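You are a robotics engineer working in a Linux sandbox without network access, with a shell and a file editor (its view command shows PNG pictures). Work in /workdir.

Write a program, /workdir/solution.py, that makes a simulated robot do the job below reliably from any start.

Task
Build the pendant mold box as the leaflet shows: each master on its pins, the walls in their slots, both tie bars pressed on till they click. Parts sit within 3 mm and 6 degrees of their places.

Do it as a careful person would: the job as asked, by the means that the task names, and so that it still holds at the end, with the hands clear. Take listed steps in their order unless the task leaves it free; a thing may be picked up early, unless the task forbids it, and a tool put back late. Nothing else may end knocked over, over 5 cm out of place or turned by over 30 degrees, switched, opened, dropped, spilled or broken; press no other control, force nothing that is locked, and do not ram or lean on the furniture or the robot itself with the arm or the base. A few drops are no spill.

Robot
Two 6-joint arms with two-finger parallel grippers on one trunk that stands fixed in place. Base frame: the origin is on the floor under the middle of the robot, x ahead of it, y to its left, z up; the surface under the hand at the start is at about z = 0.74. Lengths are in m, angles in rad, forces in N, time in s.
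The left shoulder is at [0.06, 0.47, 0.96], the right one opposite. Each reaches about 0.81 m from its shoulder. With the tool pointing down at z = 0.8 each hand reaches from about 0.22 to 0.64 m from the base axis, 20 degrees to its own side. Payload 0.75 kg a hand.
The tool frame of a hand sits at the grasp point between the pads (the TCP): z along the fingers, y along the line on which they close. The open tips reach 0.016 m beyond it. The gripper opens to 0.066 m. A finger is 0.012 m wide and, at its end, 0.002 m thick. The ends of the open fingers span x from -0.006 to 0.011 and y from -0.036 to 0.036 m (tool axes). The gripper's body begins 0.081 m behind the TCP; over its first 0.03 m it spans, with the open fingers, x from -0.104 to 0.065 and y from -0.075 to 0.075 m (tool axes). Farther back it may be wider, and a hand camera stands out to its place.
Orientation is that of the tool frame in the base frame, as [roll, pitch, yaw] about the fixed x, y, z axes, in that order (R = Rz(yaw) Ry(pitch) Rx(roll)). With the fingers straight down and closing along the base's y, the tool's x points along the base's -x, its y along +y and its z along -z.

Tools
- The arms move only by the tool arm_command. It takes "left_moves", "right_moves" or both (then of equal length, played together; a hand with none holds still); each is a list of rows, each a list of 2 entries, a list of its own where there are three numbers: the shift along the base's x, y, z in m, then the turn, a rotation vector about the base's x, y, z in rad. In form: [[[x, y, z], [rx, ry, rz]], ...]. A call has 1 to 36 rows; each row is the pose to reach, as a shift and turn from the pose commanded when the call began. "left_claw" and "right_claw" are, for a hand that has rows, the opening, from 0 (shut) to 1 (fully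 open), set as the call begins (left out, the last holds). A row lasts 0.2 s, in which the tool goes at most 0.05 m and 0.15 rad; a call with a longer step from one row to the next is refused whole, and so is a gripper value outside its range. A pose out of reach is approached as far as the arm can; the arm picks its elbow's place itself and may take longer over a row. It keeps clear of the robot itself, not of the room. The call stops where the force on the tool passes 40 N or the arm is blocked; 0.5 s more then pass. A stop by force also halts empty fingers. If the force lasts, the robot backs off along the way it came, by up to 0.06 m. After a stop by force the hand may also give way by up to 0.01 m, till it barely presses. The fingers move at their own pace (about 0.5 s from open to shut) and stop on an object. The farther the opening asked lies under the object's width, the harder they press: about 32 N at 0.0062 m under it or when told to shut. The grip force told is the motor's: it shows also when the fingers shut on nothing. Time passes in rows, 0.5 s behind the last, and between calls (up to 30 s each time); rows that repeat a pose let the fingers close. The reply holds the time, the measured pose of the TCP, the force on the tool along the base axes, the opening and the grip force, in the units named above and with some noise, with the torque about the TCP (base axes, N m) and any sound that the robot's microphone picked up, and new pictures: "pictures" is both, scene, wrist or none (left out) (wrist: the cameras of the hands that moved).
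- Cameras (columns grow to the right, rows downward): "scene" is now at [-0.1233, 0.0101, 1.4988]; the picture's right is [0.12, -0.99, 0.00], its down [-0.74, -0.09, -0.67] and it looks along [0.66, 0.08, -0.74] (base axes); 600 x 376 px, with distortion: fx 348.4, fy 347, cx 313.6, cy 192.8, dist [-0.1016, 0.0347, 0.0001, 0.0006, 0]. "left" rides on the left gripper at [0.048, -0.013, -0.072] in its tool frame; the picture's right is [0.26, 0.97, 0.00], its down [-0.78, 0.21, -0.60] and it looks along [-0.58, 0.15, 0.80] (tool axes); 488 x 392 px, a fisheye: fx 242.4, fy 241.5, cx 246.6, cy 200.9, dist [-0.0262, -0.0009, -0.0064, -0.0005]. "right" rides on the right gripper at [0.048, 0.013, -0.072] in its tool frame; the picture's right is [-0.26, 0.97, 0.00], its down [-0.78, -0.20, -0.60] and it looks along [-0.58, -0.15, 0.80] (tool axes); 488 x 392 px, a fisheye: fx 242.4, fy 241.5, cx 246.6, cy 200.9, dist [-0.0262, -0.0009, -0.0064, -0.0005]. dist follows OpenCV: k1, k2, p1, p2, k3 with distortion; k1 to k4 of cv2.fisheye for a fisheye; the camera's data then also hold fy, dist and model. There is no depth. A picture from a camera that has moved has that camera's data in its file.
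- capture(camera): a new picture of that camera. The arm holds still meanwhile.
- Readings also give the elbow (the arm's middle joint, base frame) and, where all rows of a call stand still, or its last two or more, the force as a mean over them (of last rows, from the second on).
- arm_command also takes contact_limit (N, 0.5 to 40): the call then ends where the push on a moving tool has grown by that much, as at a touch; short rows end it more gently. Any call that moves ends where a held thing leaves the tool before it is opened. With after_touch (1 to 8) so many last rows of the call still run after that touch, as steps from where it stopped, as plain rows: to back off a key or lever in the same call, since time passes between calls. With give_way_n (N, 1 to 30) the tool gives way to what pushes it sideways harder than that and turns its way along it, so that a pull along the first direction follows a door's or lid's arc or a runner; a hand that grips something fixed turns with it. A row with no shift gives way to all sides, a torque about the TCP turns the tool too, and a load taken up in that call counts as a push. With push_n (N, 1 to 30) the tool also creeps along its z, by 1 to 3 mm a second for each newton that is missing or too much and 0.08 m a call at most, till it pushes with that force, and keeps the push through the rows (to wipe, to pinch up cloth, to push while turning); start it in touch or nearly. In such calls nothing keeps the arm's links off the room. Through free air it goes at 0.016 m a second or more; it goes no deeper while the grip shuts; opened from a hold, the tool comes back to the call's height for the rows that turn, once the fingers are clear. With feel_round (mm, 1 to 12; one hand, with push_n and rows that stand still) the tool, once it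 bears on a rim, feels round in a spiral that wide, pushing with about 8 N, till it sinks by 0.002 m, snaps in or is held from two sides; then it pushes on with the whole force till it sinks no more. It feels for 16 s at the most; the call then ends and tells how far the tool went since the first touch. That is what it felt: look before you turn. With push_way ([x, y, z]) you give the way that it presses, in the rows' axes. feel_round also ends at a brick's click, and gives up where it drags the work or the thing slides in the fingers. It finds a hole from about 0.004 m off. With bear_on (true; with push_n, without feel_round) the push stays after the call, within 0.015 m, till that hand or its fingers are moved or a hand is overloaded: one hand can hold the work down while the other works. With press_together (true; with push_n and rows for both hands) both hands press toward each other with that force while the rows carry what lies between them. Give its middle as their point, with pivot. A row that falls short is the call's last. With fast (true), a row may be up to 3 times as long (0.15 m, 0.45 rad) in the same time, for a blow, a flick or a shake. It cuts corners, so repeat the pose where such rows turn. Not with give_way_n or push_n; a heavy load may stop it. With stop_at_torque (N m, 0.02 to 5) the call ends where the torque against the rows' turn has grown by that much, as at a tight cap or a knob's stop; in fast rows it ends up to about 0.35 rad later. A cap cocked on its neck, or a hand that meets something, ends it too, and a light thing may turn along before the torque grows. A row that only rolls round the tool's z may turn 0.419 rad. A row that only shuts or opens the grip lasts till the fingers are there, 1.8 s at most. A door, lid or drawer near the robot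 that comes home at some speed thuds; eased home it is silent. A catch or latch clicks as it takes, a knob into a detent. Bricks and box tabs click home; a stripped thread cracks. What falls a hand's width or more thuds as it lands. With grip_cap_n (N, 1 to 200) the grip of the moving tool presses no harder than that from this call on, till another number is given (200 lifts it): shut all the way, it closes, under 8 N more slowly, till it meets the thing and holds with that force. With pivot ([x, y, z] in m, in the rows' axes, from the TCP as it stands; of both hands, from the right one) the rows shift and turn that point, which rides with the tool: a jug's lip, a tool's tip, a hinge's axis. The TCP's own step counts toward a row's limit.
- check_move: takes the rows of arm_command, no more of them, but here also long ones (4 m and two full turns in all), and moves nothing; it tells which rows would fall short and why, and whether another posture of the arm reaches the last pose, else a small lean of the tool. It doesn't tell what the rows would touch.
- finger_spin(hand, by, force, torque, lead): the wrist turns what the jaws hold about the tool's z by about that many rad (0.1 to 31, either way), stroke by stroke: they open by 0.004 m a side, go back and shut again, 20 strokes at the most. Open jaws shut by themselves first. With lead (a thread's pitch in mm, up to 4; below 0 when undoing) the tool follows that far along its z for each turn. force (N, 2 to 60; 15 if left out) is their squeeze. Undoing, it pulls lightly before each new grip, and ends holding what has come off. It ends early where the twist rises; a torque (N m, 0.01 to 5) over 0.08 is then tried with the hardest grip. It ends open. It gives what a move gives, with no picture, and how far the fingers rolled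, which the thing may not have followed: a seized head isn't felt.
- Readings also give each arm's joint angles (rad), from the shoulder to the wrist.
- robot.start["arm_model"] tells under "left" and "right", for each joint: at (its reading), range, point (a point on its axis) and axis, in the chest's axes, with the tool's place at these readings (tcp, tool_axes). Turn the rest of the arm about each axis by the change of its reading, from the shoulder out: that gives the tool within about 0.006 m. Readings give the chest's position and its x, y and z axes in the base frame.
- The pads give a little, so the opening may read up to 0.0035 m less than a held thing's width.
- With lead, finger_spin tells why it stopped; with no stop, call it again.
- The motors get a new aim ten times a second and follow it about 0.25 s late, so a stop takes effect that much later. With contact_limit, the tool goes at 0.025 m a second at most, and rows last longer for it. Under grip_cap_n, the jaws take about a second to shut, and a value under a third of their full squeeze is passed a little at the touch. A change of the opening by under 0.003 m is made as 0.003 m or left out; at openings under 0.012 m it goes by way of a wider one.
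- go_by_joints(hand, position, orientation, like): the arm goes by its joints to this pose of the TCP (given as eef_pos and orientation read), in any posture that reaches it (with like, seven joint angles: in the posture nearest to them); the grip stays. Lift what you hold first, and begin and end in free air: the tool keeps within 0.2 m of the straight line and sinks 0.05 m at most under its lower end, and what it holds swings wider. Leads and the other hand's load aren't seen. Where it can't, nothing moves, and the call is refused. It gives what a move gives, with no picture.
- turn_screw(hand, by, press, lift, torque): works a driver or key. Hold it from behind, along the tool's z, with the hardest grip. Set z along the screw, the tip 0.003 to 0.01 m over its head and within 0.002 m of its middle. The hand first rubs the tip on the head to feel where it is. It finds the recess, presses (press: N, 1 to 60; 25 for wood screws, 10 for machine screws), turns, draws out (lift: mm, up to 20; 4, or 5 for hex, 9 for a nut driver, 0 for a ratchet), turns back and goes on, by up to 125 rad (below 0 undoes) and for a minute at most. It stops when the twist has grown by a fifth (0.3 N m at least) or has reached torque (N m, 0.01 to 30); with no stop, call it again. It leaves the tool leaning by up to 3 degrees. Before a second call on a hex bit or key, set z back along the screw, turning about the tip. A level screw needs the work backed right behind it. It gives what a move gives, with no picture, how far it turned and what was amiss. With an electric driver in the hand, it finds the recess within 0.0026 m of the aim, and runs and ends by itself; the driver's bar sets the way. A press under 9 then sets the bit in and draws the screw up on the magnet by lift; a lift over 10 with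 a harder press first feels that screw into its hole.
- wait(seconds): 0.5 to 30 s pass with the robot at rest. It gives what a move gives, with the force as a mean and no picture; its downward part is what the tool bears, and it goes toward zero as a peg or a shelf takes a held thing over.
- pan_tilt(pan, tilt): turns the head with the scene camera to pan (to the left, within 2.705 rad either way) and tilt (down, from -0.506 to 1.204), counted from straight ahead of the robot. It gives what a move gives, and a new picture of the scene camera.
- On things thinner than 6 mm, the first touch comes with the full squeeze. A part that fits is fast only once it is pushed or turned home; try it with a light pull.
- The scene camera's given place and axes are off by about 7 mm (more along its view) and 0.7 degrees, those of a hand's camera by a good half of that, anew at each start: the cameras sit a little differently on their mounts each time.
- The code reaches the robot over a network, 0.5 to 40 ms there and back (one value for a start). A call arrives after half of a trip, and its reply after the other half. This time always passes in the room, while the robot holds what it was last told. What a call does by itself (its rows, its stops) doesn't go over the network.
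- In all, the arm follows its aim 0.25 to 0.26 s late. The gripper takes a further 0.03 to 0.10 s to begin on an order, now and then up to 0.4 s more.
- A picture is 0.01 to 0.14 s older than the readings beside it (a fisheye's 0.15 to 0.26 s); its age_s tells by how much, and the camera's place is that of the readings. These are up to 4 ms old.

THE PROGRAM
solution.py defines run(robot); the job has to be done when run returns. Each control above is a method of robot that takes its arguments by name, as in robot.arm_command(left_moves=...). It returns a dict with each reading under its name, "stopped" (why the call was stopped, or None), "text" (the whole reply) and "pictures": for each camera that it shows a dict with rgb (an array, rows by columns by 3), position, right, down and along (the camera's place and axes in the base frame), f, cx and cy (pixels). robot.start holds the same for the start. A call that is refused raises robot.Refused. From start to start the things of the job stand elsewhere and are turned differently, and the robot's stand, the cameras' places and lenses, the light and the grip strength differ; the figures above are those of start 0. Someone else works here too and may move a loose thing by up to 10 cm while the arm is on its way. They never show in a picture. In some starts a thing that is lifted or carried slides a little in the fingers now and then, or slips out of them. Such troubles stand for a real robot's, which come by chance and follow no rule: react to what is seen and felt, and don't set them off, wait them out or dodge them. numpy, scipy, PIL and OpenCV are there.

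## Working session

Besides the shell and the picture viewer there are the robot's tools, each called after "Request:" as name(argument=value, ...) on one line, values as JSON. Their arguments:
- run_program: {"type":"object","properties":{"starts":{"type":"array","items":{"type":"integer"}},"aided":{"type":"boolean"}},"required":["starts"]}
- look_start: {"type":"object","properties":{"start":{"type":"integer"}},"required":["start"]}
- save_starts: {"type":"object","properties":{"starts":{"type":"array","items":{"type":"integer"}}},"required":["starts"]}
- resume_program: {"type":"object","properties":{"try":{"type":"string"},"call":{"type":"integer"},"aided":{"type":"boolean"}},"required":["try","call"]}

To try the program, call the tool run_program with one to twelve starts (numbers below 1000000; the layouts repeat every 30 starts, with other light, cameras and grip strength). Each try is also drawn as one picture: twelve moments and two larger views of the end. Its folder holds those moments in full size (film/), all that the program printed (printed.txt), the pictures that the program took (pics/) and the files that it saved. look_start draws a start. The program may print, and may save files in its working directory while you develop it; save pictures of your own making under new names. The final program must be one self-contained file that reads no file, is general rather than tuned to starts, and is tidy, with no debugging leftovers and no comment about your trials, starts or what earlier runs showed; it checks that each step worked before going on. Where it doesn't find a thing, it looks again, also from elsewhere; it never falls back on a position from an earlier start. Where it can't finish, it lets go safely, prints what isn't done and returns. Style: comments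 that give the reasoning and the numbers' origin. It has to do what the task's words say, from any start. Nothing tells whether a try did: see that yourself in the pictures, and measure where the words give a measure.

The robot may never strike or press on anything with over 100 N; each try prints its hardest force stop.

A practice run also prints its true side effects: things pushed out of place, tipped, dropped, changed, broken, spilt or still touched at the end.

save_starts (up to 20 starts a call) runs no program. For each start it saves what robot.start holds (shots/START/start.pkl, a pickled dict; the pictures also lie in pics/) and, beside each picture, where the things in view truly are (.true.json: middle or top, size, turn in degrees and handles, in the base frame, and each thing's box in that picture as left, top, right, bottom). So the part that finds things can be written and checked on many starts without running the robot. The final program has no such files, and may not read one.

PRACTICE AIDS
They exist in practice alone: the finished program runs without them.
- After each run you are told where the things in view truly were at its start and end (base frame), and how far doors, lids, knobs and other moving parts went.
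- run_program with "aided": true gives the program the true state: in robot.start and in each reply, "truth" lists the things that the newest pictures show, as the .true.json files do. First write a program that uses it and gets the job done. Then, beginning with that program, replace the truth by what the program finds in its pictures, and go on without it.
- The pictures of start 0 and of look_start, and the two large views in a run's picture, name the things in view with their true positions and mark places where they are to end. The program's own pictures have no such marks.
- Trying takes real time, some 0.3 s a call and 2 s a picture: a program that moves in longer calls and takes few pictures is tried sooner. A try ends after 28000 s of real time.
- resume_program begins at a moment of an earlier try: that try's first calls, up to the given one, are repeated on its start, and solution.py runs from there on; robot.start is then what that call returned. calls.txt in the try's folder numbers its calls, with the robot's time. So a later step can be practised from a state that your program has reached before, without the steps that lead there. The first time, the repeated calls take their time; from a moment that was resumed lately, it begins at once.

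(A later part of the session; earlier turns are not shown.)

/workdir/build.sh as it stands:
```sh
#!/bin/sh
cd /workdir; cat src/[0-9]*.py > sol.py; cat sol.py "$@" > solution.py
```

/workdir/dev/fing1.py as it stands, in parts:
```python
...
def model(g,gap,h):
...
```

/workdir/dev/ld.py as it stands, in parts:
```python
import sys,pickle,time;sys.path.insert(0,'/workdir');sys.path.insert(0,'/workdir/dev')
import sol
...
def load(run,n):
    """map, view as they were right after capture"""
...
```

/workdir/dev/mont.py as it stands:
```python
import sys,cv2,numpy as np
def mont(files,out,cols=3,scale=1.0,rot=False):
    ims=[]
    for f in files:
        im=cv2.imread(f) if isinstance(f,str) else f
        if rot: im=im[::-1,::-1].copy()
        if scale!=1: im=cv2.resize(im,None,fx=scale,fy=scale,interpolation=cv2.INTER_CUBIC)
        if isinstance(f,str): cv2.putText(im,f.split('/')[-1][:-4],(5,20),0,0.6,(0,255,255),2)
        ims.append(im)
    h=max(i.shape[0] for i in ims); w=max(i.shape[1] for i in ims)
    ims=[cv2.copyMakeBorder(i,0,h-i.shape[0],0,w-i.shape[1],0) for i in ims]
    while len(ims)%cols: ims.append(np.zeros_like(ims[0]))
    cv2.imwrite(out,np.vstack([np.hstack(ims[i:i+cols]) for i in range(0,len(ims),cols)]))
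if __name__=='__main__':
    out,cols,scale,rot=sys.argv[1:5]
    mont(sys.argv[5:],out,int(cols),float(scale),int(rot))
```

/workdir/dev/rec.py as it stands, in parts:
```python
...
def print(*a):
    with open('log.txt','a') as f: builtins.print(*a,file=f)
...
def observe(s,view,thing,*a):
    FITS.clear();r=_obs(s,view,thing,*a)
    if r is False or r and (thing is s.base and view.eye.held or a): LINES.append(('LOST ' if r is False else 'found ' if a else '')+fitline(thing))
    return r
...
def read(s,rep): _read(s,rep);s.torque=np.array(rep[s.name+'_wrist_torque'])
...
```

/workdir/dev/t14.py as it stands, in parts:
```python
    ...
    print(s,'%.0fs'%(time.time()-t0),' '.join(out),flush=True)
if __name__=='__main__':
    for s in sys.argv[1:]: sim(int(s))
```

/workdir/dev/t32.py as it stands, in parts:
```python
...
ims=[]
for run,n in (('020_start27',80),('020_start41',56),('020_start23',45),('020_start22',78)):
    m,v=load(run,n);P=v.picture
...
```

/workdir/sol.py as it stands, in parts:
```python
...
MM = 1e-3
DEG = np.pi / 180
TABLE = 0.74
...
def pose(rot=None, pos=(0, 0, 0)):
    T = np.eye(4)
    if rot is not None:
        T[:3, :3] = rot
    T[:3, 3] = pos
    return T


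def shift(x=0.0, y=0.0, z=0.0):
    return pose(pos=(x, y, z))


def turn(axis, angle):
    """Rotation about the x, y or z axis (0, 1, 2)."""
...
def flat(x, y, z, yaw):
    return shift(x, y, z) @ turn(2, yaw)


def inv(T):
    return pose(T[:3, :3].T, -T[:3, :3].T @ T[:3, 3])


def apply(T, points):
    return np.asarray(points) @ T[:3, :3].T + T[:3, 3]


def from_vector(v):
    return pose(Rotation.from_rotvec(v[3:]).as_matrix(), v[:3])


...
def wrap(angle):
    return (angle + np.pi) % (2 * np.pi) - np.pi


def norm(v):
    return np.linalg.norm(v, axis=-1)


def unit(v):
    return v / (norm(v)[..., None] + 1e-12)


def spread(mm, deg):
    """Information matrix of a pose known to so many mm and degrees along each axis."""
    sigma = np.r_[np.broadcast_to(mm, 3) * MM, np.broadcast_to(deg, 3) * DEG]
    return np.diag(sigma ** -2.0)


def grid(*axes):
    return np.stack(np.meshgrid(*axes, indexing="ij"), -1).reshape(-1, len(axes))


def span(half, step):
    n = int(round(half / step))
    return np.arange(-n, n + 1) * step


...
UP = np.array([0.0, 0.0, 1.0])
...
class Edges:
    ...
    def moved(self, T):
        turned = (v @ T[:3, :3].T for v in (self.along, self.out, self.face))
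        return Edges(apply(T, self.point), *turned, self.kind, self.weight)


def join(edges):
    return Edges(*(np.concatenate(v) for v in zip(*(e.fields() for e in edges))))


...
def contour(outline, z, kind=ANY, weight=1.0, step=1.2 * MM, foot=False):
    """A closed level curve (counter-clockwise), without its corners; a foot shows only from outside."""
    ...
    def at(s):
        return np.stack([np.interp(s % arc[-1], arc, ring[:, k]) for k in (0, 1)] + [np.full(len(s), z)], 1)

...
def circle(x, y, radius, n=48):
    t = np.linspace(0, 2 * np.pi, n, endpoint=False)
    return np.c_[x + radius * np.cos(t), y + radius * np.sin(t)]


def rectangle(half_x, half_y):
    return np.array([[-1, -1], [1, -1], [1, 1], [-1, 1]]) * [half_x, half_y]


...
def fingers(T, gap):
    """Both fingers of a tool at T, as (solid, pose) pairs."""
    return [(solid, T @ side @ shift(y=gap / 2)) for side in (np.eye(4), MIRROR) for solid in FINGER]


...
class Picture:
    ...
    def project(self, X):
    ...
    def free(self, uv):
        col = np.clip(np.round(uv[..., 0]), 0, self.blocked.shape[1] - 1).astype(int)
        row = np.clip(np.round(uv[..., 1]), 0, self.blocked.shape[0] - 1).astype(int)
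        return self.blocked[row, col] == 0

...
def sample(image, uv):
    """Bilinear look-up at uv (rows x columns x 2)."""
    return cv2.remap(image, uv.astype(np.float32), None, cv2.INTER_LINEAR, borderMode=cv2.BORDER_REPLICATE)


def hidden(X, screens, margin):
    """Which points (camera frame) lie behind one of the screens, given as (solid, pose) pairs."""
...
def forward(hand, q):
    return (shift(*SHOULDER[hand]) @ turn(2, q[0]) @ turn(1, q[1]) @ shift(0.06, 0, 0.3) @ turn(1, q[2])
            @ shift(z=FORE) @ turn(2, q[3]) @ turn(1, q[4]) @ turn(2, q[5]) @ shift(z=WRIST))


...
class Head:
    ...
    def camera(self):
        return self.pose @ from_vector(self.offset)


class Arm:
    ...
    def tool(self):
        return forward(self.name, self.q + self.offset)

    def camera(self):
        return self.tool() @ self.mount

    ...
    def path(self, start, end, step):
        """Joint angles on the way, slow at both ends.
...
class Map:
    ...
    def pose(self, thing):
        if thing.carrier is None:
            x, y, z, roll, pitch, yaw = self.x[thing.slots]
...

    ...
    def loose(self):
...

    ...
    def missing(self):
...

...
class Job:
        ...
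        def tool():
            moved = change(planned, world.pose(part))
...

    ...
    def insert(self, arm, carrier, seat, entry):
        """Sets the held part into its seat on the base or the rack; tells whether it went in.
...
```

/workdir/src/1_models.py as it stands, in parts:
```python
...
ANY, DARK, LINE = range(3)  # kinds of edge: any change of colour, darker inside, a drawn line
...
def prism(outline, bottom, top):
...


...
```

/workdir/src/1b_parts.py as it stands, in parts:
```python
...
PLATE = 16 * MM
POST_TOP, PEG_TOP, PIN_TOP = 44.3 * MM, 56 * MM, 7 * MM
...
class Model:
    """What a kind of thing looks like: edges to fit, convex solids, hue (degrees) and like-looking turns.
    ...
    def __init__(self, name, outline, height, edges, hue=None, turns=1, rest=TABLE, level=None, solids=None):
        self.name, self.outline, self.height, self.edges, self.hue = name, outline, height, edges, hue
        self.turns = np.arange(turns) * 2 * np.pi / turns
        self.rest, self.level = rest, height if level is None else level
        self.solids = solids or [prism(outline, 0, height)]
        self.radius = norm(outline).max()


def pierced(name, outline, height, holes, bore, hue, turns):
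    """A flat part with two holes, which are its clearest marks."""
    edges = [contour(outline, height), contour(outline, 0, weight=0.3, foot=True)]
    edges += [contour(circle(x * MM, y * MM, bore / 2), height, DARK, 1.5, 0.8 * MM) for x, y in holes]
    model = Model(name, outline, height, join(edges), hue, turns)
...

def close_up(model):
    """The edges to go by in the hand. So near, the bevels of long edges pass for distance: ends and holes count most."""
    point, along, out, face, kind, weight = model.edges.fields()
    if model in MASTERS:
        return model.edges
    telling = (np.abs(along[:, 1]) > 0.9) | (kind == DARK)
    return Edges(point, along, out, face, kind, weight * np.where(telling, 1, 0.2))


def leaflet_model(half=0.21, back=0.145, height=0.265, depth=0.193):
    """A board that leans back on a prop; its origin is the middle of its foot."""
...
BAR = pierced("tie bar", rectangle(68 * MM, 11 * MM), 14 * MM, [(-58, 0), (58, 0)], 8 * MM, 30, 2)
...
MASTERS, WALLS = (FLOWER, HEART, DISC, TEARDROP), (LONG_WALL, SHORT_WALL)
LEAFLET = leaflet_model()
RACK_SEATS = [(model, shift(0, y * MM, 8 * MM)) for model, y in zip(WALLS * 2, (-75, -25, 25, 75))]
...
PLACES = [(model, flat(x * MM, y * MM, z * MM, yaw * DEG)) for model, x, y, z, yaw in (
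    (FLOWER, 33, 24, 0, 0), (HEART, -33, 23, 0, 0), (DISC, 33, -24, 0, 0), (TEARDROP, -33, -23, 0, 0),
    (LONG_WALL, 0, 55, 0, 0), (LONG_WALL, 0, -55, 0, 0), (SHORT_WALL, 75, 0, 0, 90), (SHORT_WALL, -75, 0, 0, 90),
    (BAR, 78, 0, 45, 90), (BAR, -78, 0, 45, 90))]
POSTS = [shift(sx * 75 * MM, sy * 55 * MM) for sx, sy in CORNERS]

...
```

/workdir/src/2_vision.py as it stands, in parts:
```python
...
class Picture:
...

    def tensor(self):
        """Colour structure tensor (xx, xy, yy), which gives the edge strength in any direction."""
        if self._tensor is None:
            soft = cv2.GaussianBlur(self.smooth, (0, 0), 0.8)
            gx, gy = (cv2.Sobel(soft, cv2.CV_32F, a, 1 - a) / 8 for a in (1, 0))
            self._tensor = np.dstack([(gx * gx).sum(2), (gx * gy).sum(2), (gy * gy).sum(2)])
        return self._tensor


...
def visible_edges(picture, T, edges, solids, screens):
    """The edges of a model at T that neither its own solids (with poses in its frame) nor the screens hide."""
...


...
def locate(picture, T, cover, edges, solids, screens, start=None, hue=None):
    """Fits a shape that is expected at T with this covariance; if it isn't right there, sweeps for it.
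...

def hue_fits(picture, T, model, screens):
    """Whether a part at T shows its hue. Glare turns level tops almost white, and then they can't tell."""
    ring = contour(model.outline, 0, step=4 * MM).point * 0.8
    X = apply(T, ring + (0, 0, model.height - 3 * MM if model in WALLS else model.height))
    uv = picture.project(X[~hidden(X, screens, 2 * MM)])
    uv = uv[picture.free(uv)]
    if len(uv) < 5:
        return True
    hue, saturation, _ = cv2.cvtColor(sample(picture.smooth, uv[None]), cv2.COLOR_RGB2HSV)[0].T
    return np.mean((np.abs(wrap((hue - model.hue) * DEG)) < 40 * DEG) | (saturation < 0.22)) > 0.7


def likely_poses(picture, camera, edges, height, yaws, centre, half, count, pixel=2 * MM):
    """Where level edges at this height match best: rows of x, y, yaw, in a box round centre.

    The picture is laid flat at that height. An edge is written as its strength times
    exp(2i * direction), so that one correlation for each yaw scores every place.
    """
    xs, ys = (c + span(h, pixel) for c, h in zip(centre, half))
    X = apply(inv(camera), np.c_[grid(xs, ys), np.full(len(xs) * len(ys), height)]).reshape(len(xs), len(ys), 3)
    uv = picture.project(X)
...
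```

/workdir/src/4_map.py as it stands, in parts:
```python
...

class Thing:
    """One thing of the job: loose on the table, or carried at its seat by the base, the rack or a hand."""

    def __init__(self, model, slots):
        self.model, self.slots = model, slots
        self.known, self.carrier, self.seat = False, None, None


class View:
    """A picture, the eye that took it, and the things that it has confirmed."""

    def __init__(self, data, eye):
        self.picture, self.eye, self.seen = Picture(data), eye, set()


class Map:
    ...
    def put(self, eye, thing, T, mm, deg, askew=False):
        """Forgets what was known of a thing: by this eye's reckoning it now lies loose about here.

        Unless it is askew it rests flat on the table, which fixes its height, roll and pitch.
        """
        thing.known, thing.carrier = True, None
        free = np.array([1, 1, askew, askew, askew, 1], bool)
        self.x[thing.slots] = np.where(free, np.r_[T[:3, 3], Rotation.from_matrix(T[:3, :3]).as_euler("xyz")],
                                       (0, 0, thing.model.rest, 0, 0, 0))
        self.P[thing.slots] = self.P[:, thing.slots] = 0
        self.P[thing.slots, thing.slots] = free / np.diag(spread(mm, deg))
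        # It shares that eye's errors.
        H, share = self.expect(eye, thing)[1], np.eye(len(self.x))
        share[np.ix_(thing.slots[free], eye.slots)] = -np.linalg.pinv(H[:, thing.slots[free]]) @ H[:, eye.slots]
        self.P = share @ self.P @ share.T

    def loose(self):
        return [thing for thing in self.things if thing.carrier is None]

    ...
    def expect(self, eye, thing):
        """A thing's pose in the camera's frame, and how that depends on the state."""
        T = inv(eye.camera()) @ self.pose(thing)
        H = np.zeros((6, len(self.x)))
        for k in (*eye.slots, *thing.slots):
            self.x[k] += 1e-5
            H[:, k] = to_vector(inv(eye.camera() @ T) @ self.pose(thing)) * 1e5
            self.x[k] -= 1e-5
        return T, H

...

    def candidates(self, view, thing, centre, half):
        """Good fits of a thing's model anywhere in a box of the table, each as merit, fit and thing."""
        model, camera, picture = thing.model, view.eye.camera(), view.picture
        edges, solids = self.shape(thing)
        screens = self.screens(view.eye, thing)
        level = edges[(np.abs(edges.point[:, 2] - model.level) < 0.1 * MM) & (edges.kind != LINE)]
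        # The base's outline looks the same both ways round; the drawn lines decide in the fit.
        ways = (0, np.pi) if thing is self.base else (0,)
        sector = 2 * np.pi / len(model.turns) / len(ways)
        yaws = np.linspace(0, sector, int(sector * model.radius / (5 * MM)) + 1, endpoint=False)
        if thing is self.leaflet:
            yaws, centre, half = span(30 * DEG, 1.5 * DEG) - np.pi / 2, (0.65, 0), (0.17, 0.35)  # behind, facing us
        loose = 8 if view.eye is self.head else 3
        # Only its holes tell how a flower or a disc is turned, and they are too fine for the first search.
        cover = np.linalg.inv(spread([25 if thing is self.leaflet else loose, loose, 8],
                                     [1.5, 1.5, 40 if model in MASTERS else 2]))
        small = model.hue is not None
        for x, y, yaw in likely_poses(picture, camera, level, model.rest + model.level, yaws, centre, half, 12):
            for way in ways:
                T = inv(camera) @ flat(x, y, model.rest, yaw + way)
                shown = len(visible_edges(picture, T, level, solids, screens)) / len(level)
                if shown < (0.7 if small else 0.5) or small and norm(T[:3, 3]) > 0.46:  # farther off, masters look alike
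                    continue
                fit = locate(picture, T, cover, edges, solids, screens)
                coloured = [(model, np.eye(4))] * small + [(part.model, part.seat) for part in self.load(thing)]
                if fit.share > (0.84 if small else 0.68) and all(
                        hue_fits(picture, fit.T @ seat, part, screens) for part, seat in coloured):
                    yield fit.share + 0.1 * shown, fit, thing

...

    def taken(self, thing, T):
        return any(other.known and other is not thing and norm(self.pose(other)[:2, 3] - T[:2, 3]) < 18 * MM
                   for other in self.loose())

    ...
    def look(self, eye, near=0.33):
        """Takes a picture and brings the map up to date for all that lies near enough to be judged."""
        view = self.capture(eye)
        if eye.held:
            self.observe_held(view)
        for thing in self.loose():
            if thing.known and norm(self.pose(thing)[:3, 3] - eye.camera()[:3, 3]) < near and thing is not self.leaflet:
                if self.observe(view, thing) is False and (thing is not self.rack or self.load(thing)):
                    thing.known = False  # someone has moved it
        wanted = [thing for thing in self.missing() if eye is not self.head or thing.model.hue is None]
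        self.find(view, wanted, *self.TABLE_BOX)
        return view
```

View /workdir/v/a.png

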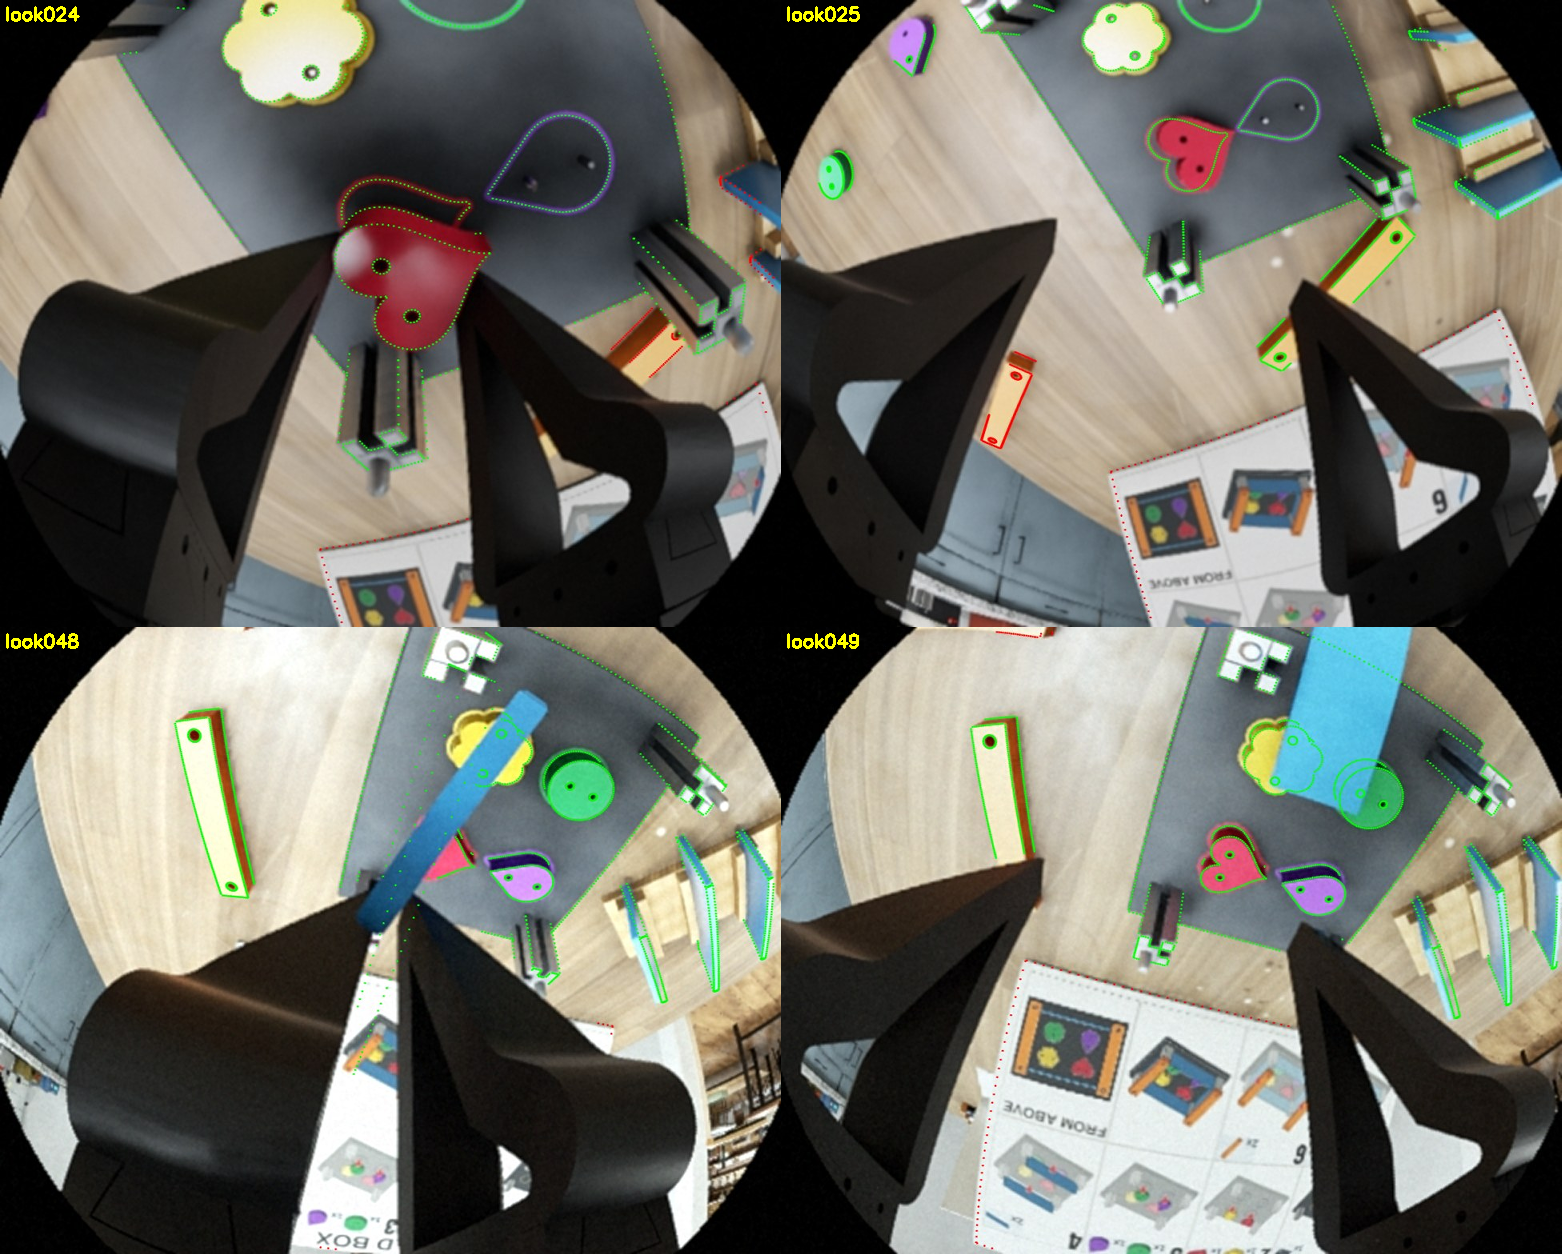

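```bash
cd /workdir && cat > dev/t40.py <<'E'
# colour of part tops vs the table around
from ld import *
import glob,collections
S=collections.defaultdict(list)
for run in sorted(glob.glob('/workdir/runs/02[01]_*')+glob.glob('/workdir/runs/019_*')):
    r=run.split('/')[-1];row={}
    for n in (2,3,4,5,6,7):
        try: m,v=load(r,n+1);m0,v=load(r,n)
        except Exception as e: continue
        for t in m.loose():
            if not t.known or t.model.hue is None: continue
            eye=getattr(m,v.eye.name,None)
            if eye is None: continue
            cam=forward(eye.name,v.eye.q+eye.offset)@eye.mount
            T=inv(cam)@m.pose(t)
            if norm(T[:3,3])>.33: continue
            ring=contour(t.model.outline,0,step=4*MM).point
            out=[]
            for P in (ring*.6+(0,0,t.model.height),ring+unit(ring)*.02):
                X=apply(T,P);uv=v.picture.project(X);ok=v.picture.free(uv)&~hidden(X,[(s,inv(eye.mount)@S_) for s,S_ in fingers(np.eye(4),.066)],3*MM)
                if ok.mean()<.9: break
                out.append(cv2.cvtColor(np.median(sample(v.picture.smooth,uv[ok][None])[0],0)[None,None].astype(np.float32),cv2.COLOR_RGB2HSV)[0,0])
            if len(out)==2: S[t.model.name].append(np.r_[out[0],out[1]]);row[t.model.name]=np.r_[out[0],out[1]]
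    b=row.get('tie bar')
    if b is not None: print(r[4:],(b*[1,100,1,1,100,1]).round().astype(int),end='; ')
print()
for k,v in S.items(): print(k,len(v),*[(np.percentile(v,p,axis=0)*[1,100,1,1,100,1]).round().astype(int)[:3] for p in(5,25,50,75,95)])
E
cd dev && python3 t40.py
```

```text
start10 [ 51  19 255  36  23 230]; start11 [ 36  22 254  35  18 213]; start13 [ 36  26 240  36  27 188]; start15 [ 37  46 255  31  29 209]; start16 [ 31  23 216  30  12 169]; start18 [ 38  19 245  36  24 210]; start7 [ 39  46 255  30  29 198]; start8 [125   5 247 156   8 208]; start20 [ 47  33 255  28  33 219]; start22 [ 38  30 248  38  25 204]; start23 [ 37  27 254  38  16 201]; start27 [ 47  11 255  38  14 220]; start28 [ 35  30 253  32  21 196]; start41 [ 30  41 254  28  27 191]; start100 [ 46   0 255  51   9 255]; start101 [ 31  37 248  25  24 183]; start105 [ 36  27 255  34  23 220]; start106 [ 42  24 254  30  20 221]; start107 [ 36  18 254  36  19 215]; start108 [ 47  16 255  25  18 232]; start27 [ 60   8 255  39  15 226]; start41 [ 30  44 253  29  27 186]; 
teardrop master 24 [273  14 201] [279  26 219] [282  40 230] [286  43 244] [290  47 254]
tie bar 24 [ 30   6 241] [ 36  18 252] [ 38  24 254] [ 46  31 255] [ 58  46 255]
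flower master 23 [ 41   0 232] [ 54  13 249] [ 59  27 254] [ 60  45 255] [ 67  64 255]
heart master 27 [ 14   3 226] [323   9 233] [347  39 247] [351  63 254] [353  69 255]
disc master 14 [ 51   0 194] [136  13 217] [142  20 229] [149  50 252] [164  55 255]
```

```bash
cd /workdir && cp -r src src_021 && python3 - <<'E'
import re
def sub(f,a,b,n=1):
    s=open(f).read(); assert s.count(a)>=1,(f,a); open(f,'w').write(s.replace(a,b) if n==0 else s.replace(a,b,n))
f='src/1b_parts.py'
sub(f,'''def close_up(model):''','''def fallen(model):
    """A wall or bar that lies on its side; `upright` holds the two ways to see it as standing."""
    half_x, half_y = model.outline.max(0)
    outline, height = rectangle(half_x, model.height / 2), 2 * half_y
    edges = join([contour(outline, height), contour(outline, 0, weight=0.3, foot=True)])
    other = Model("fallen " + model.name, outline, height, edges, model.hue, 2)
    other.upright = np.array([shift(z=half_y) @ turn(0, s * np.pi / 2) @ shift(z=-model.height / 2) for s in (1, -1)])
    return other


def close_up(model):''')
sub(f,'''LEAFLET = leaflet_model()''','''FALLEN = {model: fallen(model) for model in (*WALLS, BAR)}
LEAFLET = leaflet_model()''')
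f='src/2_vision.py'
s=open(f).read()
i=s.index('def likely_poses')
s=s[:i]+'''def likely_poses(picture, planes, edges, yaws, half, pixel=2 * MM):
    """Where level edges match best, in a box of this half size on any of some planes: scores and poses.

    The picture is laid flat on each plane, at the edges' height. An edge is written as its strength
    times exp(2i * direction), so that one correlation for each yaw scores every place.
    """
    xs, ys = span(half[0], pixel), span(half[1], pixel)
    points, fields = grid(xs, ys, edges.point[:1, 2]).reshape(len(xs), len(ys), 3), []
    for plane in planes:
        uv = picture.project(apply(plane, points))
        gx, gy = np.gradient(cv2.GaussianBlur(sample(picture.smooth, uv), (0, 0), 0.8), axis=(0, 1))
        field = ((gx + 1j * gy) ** 2).sum(2)
        strength = np.sqrt(np.abs(field)) + 1e-6
        fields.append(field / strength ** 2 * np.minimum(strength / 12, 1) * picture.free(uv))
    shape = [fft.next_fast_len(n + int(norm(edges.point[:, :2]).max() / pixel)) for n in points.shape[:2]]
    spectra = fft.fft2(np.complex64(fields), shape)
    best, best_yaw = np.zeros((2, len(planes), len(xs), len(ys)), np.float32)
    for yaw in yaws:
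        turned = edges.moved(turn(2, yaw))
        template = np.zeros(shape, np.complex64)
        np.add.at(template, tuple(np.round(turned.point[:, :2] / pixel).astype(int).T),
                  (turned.along[:, 1] - 1j * turned.along[:, 0]) ** 2 / len(edges))
        score = fft.ifft2(spectra * fft.fft2(template).conj()).real[:, :len(xs), :len(ys)]
        best_yaw[score > best] = yaw
        best = np.maximum(best, score)
    peaks = np.argwhere((best == [cv2.dilate(layer, np.ones((11, 11))) for layer in best]) & (best > 0.25))
    return [(best[k, i, j], planes[k] @ flat(xs[i], ys[j], 0, best_yaw[k, i, j])) for k, i, j in peaks]
'''
s=s.replace('''    def tensor(self):''','''    def without(self, solids):
        """A copy in which these solids, given with their poses, are blanked out."""
        other = copy.copy(self)
        other.blocked = self.blocked.copy()
        for solid, T in solids:
            X = apply(T, solid.points)
            hull = np.int32(cv2.convexHull(np.float32(self.project((X[:, None] + X).reshape(-1, 3)))))
            cv2.fillPoly(other.blocked, [hull], 1)
            cv2.polylines(other.blocked, [hull], True, 1, 7)
        return other

    def tensor(self):''')
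open(f,'w').write(s)
E
cat > dev/t41.py <<'E'
from ld import *
def normals(step):
    out=[UP]
    for t in np.arange(step,95*DEG,step):
        n=int(round(2*np.pi*np.sin(t)/step))
        out+=[np.array([np.sin(t)*np.cos(a),np.sin(t)*np.sin(a),np.cos(t)]) for a in np.arange(n)*2*np.pi/n]
    return np.array(out)
def strays(m,view,thing,model,spot,tilt):
    cam=view.eye.camera();back=inv(cam)
    screens=m.screens(view.eye,thing)
    like=[(t.model.solids[0],back@m.pose(t)) for t in m.things if t is not thing and t.model.hue==model.hue and (t.known or t.carrier)]
    picture=view.picture.without(like+[(s,back@T) for s,T in fingers(view.eye.tool(),view.eye.gap)])
    edges,solids=model.edges,[(model.solids[0],np.eye(4))]
    level=edges[np.abs(edges.point[:,2]-model.level)<.1*MM]
    sector=2*np.pi/len(model.turns);yaws=np.linspace(0,sector,int(sector*model.radius/(5*MM))+1,endpoint=False)
    centre=np.r_[spot,TABLE+.03];ray=unit(cam[:3,3]-centre)
    c=[];t0=time.time();npl=0
    for n in normals(15*DEG):
        if n@ray<.45 or n[2]<np.cos(tilt): continue
        F=back@shift(*centre)@from_vector(np.r_[0,0,0,unit(np.cross(UP,n))*np.arccos(n[2])])
        planes=[F@shift(z=h) for h in span(.03*n[2]+.05*norm(n[:2]),.01)];npl+=len(planes)
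        c+=likely_poses(picture,planes,level,yaws,[model.radius+.06]*2)
    t1=time.time()
    c.sort(key=lambda e:-e[0]);out=[]
    cover=np.linalg.inv(spread([3,3,6],[8,8,40 if model in MASTERS else 2]))
    for sc,T in c:
        z=apply(cam@T,model.solids[0].points)[:,2].min()
        if not TABLE-8*MM<z<TABLE+.075: continue
        shown=len(visible_edges(picture,T,level,solids,screens))/len(level)
        if shown<.6: continue
        f=locate(picture,T,cover,edges,solids,screens);W=cam@f.T
        shown=len(visible_edges(picture,f.T,level,solids,screens))/len(level)
        out.append((f.share,shown,sc,hue_fits(picture,f.T,model,screens),W,f))
        if len(out)>=20: break
    print('planes',npl,'cands',len(c),'t %.1f %.1f'%(t1-t0,time.time()-t1))
    return out,picture
def show(W,model): 
    return 'c%s low%.0f rpy%s'%((apply(W,[0,0,model.height/2])*1000).round(0),(apply(W,model.solids[0].points)[:,2].min()-TABLE)*1000,Rotation.from_matrix(W[:3,:3]).as_euler('xyz',True).round(0))
if __name__=='__main__':
  ims=[]
  for run,looks,last in (('021_start106',(25,26,28,30),24),('020_start23',(49,50,51,54),48)):
    m,v=load(run,last);spot=m.pose(v.eye.held)[:2,3]
    for n in looks:
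        m,v=load(run,n);th=[t for t in m.missing()][0]
        for t in m.loose():
            if t.known and t is not m.leaflet: m.observe(v,t)
        model=FALLEN.get(th.model,th.model)
        out,pic=strays(m,v,th,model,spot,(95 if th.model in WALLS else 50)*DEG)
        print(run,n,'dist %.2f'%norm(v.eye.camera()[:3,3]-np.r_[spot,.77]))
        for k in np.argsort([-o[0] for o in out])[:3]: o=out[k];print('   #%d sh%.2f shown%.2f sc%.2f hue%d'%(k,*o[:4]),show(o[4],model))
        im=cv2.resize(v.picture.rgb[...,::-1],None,fx=2,fy=2)
        if out:
            o=max(out,key=lambda o:o[0])
            for u in pic.project(apply(o[5].T,model.edges.point[model.edges.point[:,2]>0])): cv2.circle(im,tuple(int(x) for x in u*2+.5),1,(0,255,0),-1)
        ims.append(im)
  mont(ims,'/workdir/v/a.png',4,.5)
E
sed -i 's/^MODELS=.*/MODELS={m.name:m for m in [*vars(sol).values(),*sol.FALLEN.values()] if isinstance(m,Model)}/' dev/ld.py
./build.sh dev/rec.py; cd dev; python3 t41.py
```

```text
planes 414 cands 5987 t 0.9 5.3
021_start106 25 dist 0.18
   #13 sh0.80 shown1.00 sc0.77 hue1 c[380.  53. 764.] low14 rpy[  14.   -0. -179.]
   #16 sh0.80 shown1.00 sc0.77 hue1 c[379.  53. 765.] low16 rpy[  14.   -3. -180.]
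   #8 sh0.79 shown1.00 sc0.79 hue1 c[380.  53. 764.] low14 rpy[  14.   -2. -179.]
planes 336 cands 2906 t 0.7 4.5
021_start106 26 dist 0.33
   #12 sh0.84 shown0.59 sc0.47 hue1 c[368.  62. 788.] low40 rpy[ 12. -10. 178.]
   #13 sh0.63 shown0.72 sc0.47 hue1 c[321.  93. 760.] low1 rpy[-19.  41.  78.]
   #4 sh0.61 shown0.75 sc0.48 hue1 c[307.  93. 758.] low4 rpy[  22.  -42. -104.]
planes 277 cands 3258 t 0.6 1.2
021_start106 28 dist 0.38
   #1 sh1.00 shown1.00 sc0.67 hue1 c[385.  61. 756.] low8 rpy[  11.    1. -178.]
   #4 sh1.00 shown1.00 sc0.64 hue1 c[384.  60. 758.] low9 rpy[  10.    1. -178.]
   #6 sh1.00 shown1.00 sc0.63 hue1 c[376.  47. 775.] low26 rpy[  12.   -1. -178.]
planes 414 cands 5989 t 1.0 1.1
021_start106 30 dist 0.27
   #18 sh0.92 shown1.00 sc0.74 hue1 c[378.  54. 770.] low21 rpy[ 13.  -5. 180.]
   #3 sh0.92 shown1.00 sc0.78 hue1 c[379.  54. 767.] low18 rpy[  13.   -2. -180.]
   #9 sh0.92 shown1.00 sc0.76 hue1 c[381.  53. 763.] low14 rpy[  14.   -1. -180.]
planes 583 cands 18886 t 6.4 9.1
020_start23 49 dist 0.18
   #8 sh0.81 shown1.00 sc0.59 hue1 c[606.  69. 800.] low9 rpy[28. 34.  6.]
   #19 sh0.66 shown0.72 sc0.57 hue1 c[478.  50. 770.] low4 rpy[ -3. -18.  10.]
   #13 sh0.64 shown0.74 sc0.58 hue0 c[572. -23. 780.] low11 rpy[ 29. -13.  27.]
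planes 566 cands 12568 t 5.9 4.1
020_start23 50 dist 0.41
   #17 sh0.84 shown1.00 sc0.60 hue0 c[602.  74. 870.] low74 rpy[-87.  32.  12.]
   #15 sh0.79 shown0.91 sc0.61 hue1 c[563. 133. 813.] low35 rpy[-52. -16. 122.]
   #0 sh0.75 shown0.98 sc0.68 hue1 c[564. 120. 815.] low12 rpy[-72.  39.  29.]
planes 614 cands 17715 t 6.9 7.2
020_start23 51 dist 0.32
   #0 sh0.82 shown0.94 sc0.71 hue0 c[526.  46. 820.] low31 rpy[-49.  26.  -7.]
   #4 sh0.81 shown0.91 sc0.68 hue1 c[540.  34. 794.] low7 rpy[-50.  25.  -6.]
   #10 sh0.80 shown0.88 sc0.67 hue1 c[544.  33. 792.] low3 rpy[-50.  26.  -7.]
planes 588 cands 16335 t 6.7 5.1
020_start23 54 dist 0.32
   #3 sh0.96 shown1.00 sc0.69 hue1 c[415.  82. 761.] low3 rpy[ -1. -13.  13.]
   #2 sh0.96 shown1.00 sc0.71 hue1 c[415.  82. 761.] low1 rpy[ -2. -13.  13.]
   #18 sh0.96 shown1.00 sc0.66 hue1 c[415.  82. 761.] low1 rpy[ -2. -14.  13.]
```

View /workdir/v/a.png

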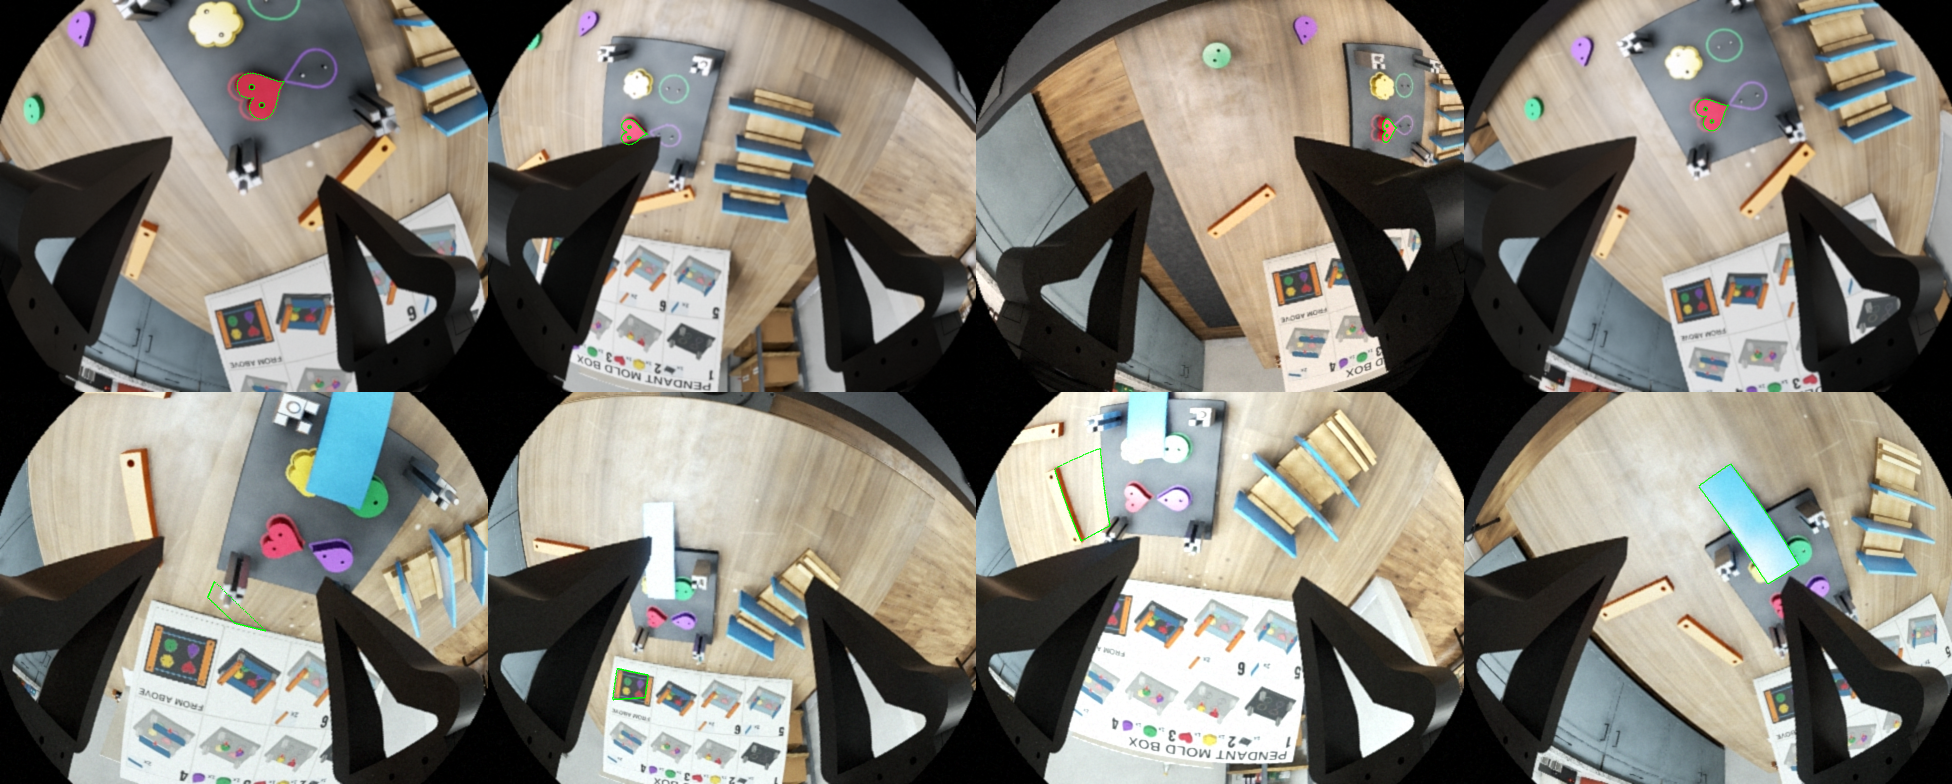

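```bash
cd /workdir && cat > dev/ed.py <<'E'
def sub(f,a,b,n=1):
    f='/workdir/src/'+f if '/' not in f else f
    s=open(f).read(); assert s.count(a)>=1,(f,a); open(f,'w').write(s.replace(a,b) if n==0 else s.replace(a,b,n))
def between(f,a,b,new):
    f='/workdir/src/'+f if '/' not in f else f
    s=open(f).read(); i=s.index(a); j=len(s) if b is None else s.index(b,i); open(f,'w').write(s[:i]+new+s[j:])
E
python3 - <<'E'
import sys;sys.path.insert(0,'/workdir/dev')
from ed import *
# ---- models
sub('1_models.py','''        self.radius = norm(outline).max()
''','''        self.radius = norm(outline).max()

    def yaws(self, step, ways=1):
        """Turns to try in a search, so far apart at the rim; the outline may look the same in several ways."""
        sector = 2 * np.pi / len(self.turns) / ways
        return np.linspace(0, sector, int(sector * self.radius / step) + 1, endpoint=False)
''')
sub('1b_parts.py','''POSTS = [shift''','''PINS = [(prism(circle(*hole, 2 * MM, 8), 0, PIN_TOP), place) for model, place in PLACES[:4] for hole in model.holes]
POSTS = [shift''')
# ---- vision
between('2_vision.py','def hue_fits','def likely_poses','''def hue_fits(picture, T, model, screens):
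    """Whether a part at T shows its hue. Glare turns level tops almost white, and then they can't tell."""
    ring = contour(model.outline, 0, step=4 * MM).point * 0.8
    X = apply(T, ring + (0, 0, model.height - 3 * MM if model in WALLS else model.height))
    uv = picture.project(X[~hidden(X, screens, 2 * MM)])
    uv = uv[picture.free(uv)]
    if len(uv) < 5:
        return True
    hue, saturation, value = cv2.cvtColor(sample(picture.smooth, uv[None]), cv2.COLOR_RGB2HSV)[0].T
    pale = saturation < (0.1 if model in FALLEN.values() else 0.22)  # a bare rectangle could be a piece of table
    grey = (saturation < 0.3) & (value < 150)
    return np.mean(((np.abs(wrap((hue - model.hue) * DEG)) < 40 * DEG) | pale) & ~grey) > 0.7


''')
sub('2_vision.py','def likely_poses(picture, planes, edges, yaws, half, pixel=2 * MM):','def likely_poses(picture, planes, edges, yaws, half, pixel):')
open('/workdir/src/2_vision.py','a').write('''

def slopes(steepest, step=15 * DEG):
    """Turns that tilt a level plane every way, about a step apart."""
    result = []
    for tilt in np.arange(0, steepest + step / 2, step):
        for way in np.linspace(0, 2 * np.pi, int(2 * np.pi * np.sin(tilt) / step) + 1, endpoint=False):
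            result.append(turn(2, way) @ turn(1, tilt) @ turn(2, -way))
    return result
''')
# ---- map
f='4_map.py'
between(f,'class Thing:','class View:','''class Thing:
    """One thing of the job: loose on the table, or carried at its seat by the base, the rack or a hand.

    Its model is that of its kind, unless it has fallen on its side.
    """

    def __init__(self, model, slots):
        self.kind, self.model, self.slots = model, model, slots
        self.known, self.askew, self.carrier, self.seat = False, False, None, None
        self.spot = None  # where to look for it first, once it has gone missing


''')
sub(f,'thing.known, thing.carrier = True, None\n','thing.known, thing.askew, thing.carrier = True, askew, None\n')
sub(f,'''    def loose(self):''','''    def lose(self, thing):
        """Gives a thing up as missing; a wall that isn't held up will have toppled."""
        thing.spot = self.pose(thing)[:2, 3]
        thing.known, thing.carrier = False, None
        if thing.kind in WALLS:
            thing.model = FALLEN[thing.kind]

    def loose(self):''')
sub(f,'''        for k in (*eye.slots, *thing.slots):''','''        for k in {*eye.slots, *(thing.carrier or thing).slots}:''')
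between(f,'    def candidates(self','    def taken(self','''    def candidates(self, view, thing):
        """Good fits of a thing's model anywhere flat on the table, each as merit, fit and thing."""
        model, picture, (centre, half) = thing.model, view.picture, self.TABLE_BOX
        edges, solids = self.shape(thing)
        screens, level = self.screens(view.eye, thing), top_edges(model, edges)
        # The base's outline looks the same both ways round; the drawn lines decide in the fit.
        ways = (0, np.pi) if thing is self.base else (0,)
        yaws = model.yaws(5 * MM, len(ways))
        if thing is self.leaflet:
            yaws, centre, half = span(30 * DEG, 1.5 * DEG) - np.pi / 2, (0.65, 0), (0.17, 0.35)  # behind, facing us
        loose = 8 if view.eye is self.head else 3
        # Only its holes tell how a flower or a disc is turned, and they are too fine for the first search.
        cover = np.linalg.inv(spread([25 if thing is self.leaflet else loose, loose, 8],
                                     [1.5, 1.5, 40 if model in MASTERS else 2]))
        small, table = model.hue is not None, inv(view.eye.camera()) @ shift(*centre, model.rest)
        likely = sorted(likely_poses(picture, [table], level, yaws, half, 2 * MM), key=lambda entry: -entry[0])
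        for T in (T @ turn(2, way) for _, T in likely[:12] for way in ways):
            shown = len(visible_edges(picture, T, level, solids, screens)) / len(level)
            if shown < (0.7 if small else 0.5) or small and norm(T[:3, 3]) > 0.46:  # farther off, masters look alike
                continue
            fit = locate(picture, T, cover, edges, solids, screens)
            coloured = [(model, np.eye(4))] * small + [(part.model, part.seat) for part in self.load(thing)]
            if fit.share > (0.84 if small else 0.68) and all(
                    hue_fits(picture, fit.T @ seat, part, screens) for part, seat in coloured):
                yield fit.share + 0.1 * shown, fit, thing

    def find(self, view, things):
        """Looks for things flat on the table; where two models fit the same spot, the better one takes it."""
        fits = [entry for thing in things for entry in self.candidates(view, thing)]
        for _, fit, thing in sorted(fits, key=lambda entry: -entry[0]):
            T = view.eye.camera() @ fit.T
            if thing not in view.seen and not self.taken(thing, T):
                self.put(view.eye, thing, T, 10, 3)
                thing.known = bool(self.observe(view, thing, fit.T))

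    def strays(self, view, part, model):
        """Good fits of a model near where a part went missing, at any height and slant, each as merit, fit and model."""
        camera, solids = view.eye.camera(), [(model.solids[0], np.eye(4))]
        back, screens, level = inv(camera), self.screens(view.eye, part), top_edges(model, model.edges)
        alike = [other for other in self.things if other.model.hue == model.hue and (other.known or other.carrier)]
        blanks = [(other.model.solids[0], self.pose(other)) for other in alike] + fingers(view.eye.tool(), view.eye.gap)
        picture = view.picture.without([(solid, back @ T) for solid, T in blanks])
        pixel, likely = 2 * MM if model in MASTERS else 3 * MM, []
        for slope in slopes(90 * DEG if part.kind in WALLS else 45 * DEG):
            plane = back @ shift(*part.spot, TABLE + 0.03) @ slope
            if plane[:3, 2] @ unit(plane[:3, 3]) < -0.45:  # not seen too much from the side
                planes = [plane @ shift(z=z) for z in span(0.03 * slope[2, 2] + 0.08 * norm(slope[:2, 2]), 0.012)]
                likely += likely_poses(picture, planes, level, model.yaws(2.5 * pixel), [model.radius + 0.11] * 2, pixel)

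        def plausible(T):
            lowest = apply(camera @ T, model.solids[0].points)[:, 2].min() - TABLE
            return (-10 * MM < lowest < PLATE + PEG_TOP + 10 * MM and hue_fits(picture, T, model, ())
                    and len(visible_edges(picture, T, level, solids, screens)) > 0.65 * len(level))

        best = (T for _, T in sorted(likely, key=lambda entry: -entry[0])[:1000] if plausible(T))
        cover = np.linalg.inv(spread([3, 3, 6], [8, 8, 40 if model in MASTERS else 2]))
        for T in itertools.islice(best, 20):
            fit = locate(picture, T, cover, model.edges, solids, screens)
            if fit.share > 0.77 and plausible(fit.T):
                yield fit.share + 0.1 * len(visible_edges(picture, fit.T, level, solids, screens)) / len(level), fit, model

    def find_stray(self, view, part):
        """Looks for a dropped part that may have come to lie on other things, or on its side."""
        models = [FALLEN[part.kind]] if part.kind in WALLS else [part.kind] + [FALLEN[BAR]] * (part.kind is BAR)
        fits = [entry for model in models for entry in self.strays(view, part, model)]
        if fits:
            _, fit, part.model = max(fits, key=lambda entry: entry[0])
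            T = view.eye.camera() @ fit.T
            if part.kind in WALLS and abs(T[2, 1]) > abs(T[2, 2]):  # it stands after all
                T, part.model = max(T @ part.model.upright, key=lambda T: T[2, 2]), part.kind
            self.put(view.eye, part, T, 15, 10, askew=True)
            if self.observe(view, part, inv(view.eye.camera()) @ T):
                part.spot = T[:2, 3]
            else:
                part.known, part.model = False, models[0]

''')
sub(f,'''                    thing.known = False  # someone has moved it''','''                    self.lose(thing)  # someone has moved it''')
sub(f,'self.find(view, wanted, *self.TABLE_BOX)','self.find(view, wanted)')
sub('1b_parts.py','''def close_up(model):''','''def top_edges(model, edges):
    """The edges that the finder goes by."""
    return edges[(np.abs(edges.point[:, 2] - model.level) < 0.1 * MM) & (edges.kind != LINE)]


def close_up(model):''')
E
grep -n "expect(" src/*.py
```

```text
src/4_map.py:61:        H, share = self.expect(eye, thing)[1], np.eye(len(self.x))
src/4_map.py:102:    def expect(self, eye, thing):
src/4_map.py:115:        T, H = self.expect(view.eye, thing)
src/4_map.py:166:        T, screens, (edges, solids) = self.expect(view.eye, part)[0], self.screens(view.eye, part), self.shape(part)Traceback (most recent call last):
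  File "<stdin>", line 4, in <module>
  File "/workdir/dev/ed.py", line 3, in sub
    s=open(f).read(); assert s.count(a)>=1,(f,a); open(f,'w').write(s.replace(a,b) if n==0 else s.replace(a,b,n))
                             ^^^^^^^^^^^^^
AssertionError: ('/workdir/src/1_models.py', '        self.radius = norm(outline).max()\n')
```

```bash
cd /tmp/bash_jobs.*/ && ls -t | head -3 && ls $(ls -t | sed -n 2p); grep -rl "find_stray" /tmp 2>/dev/null | head
```

```text
2ae71bee7ce4
2ae71bee7ce4
```

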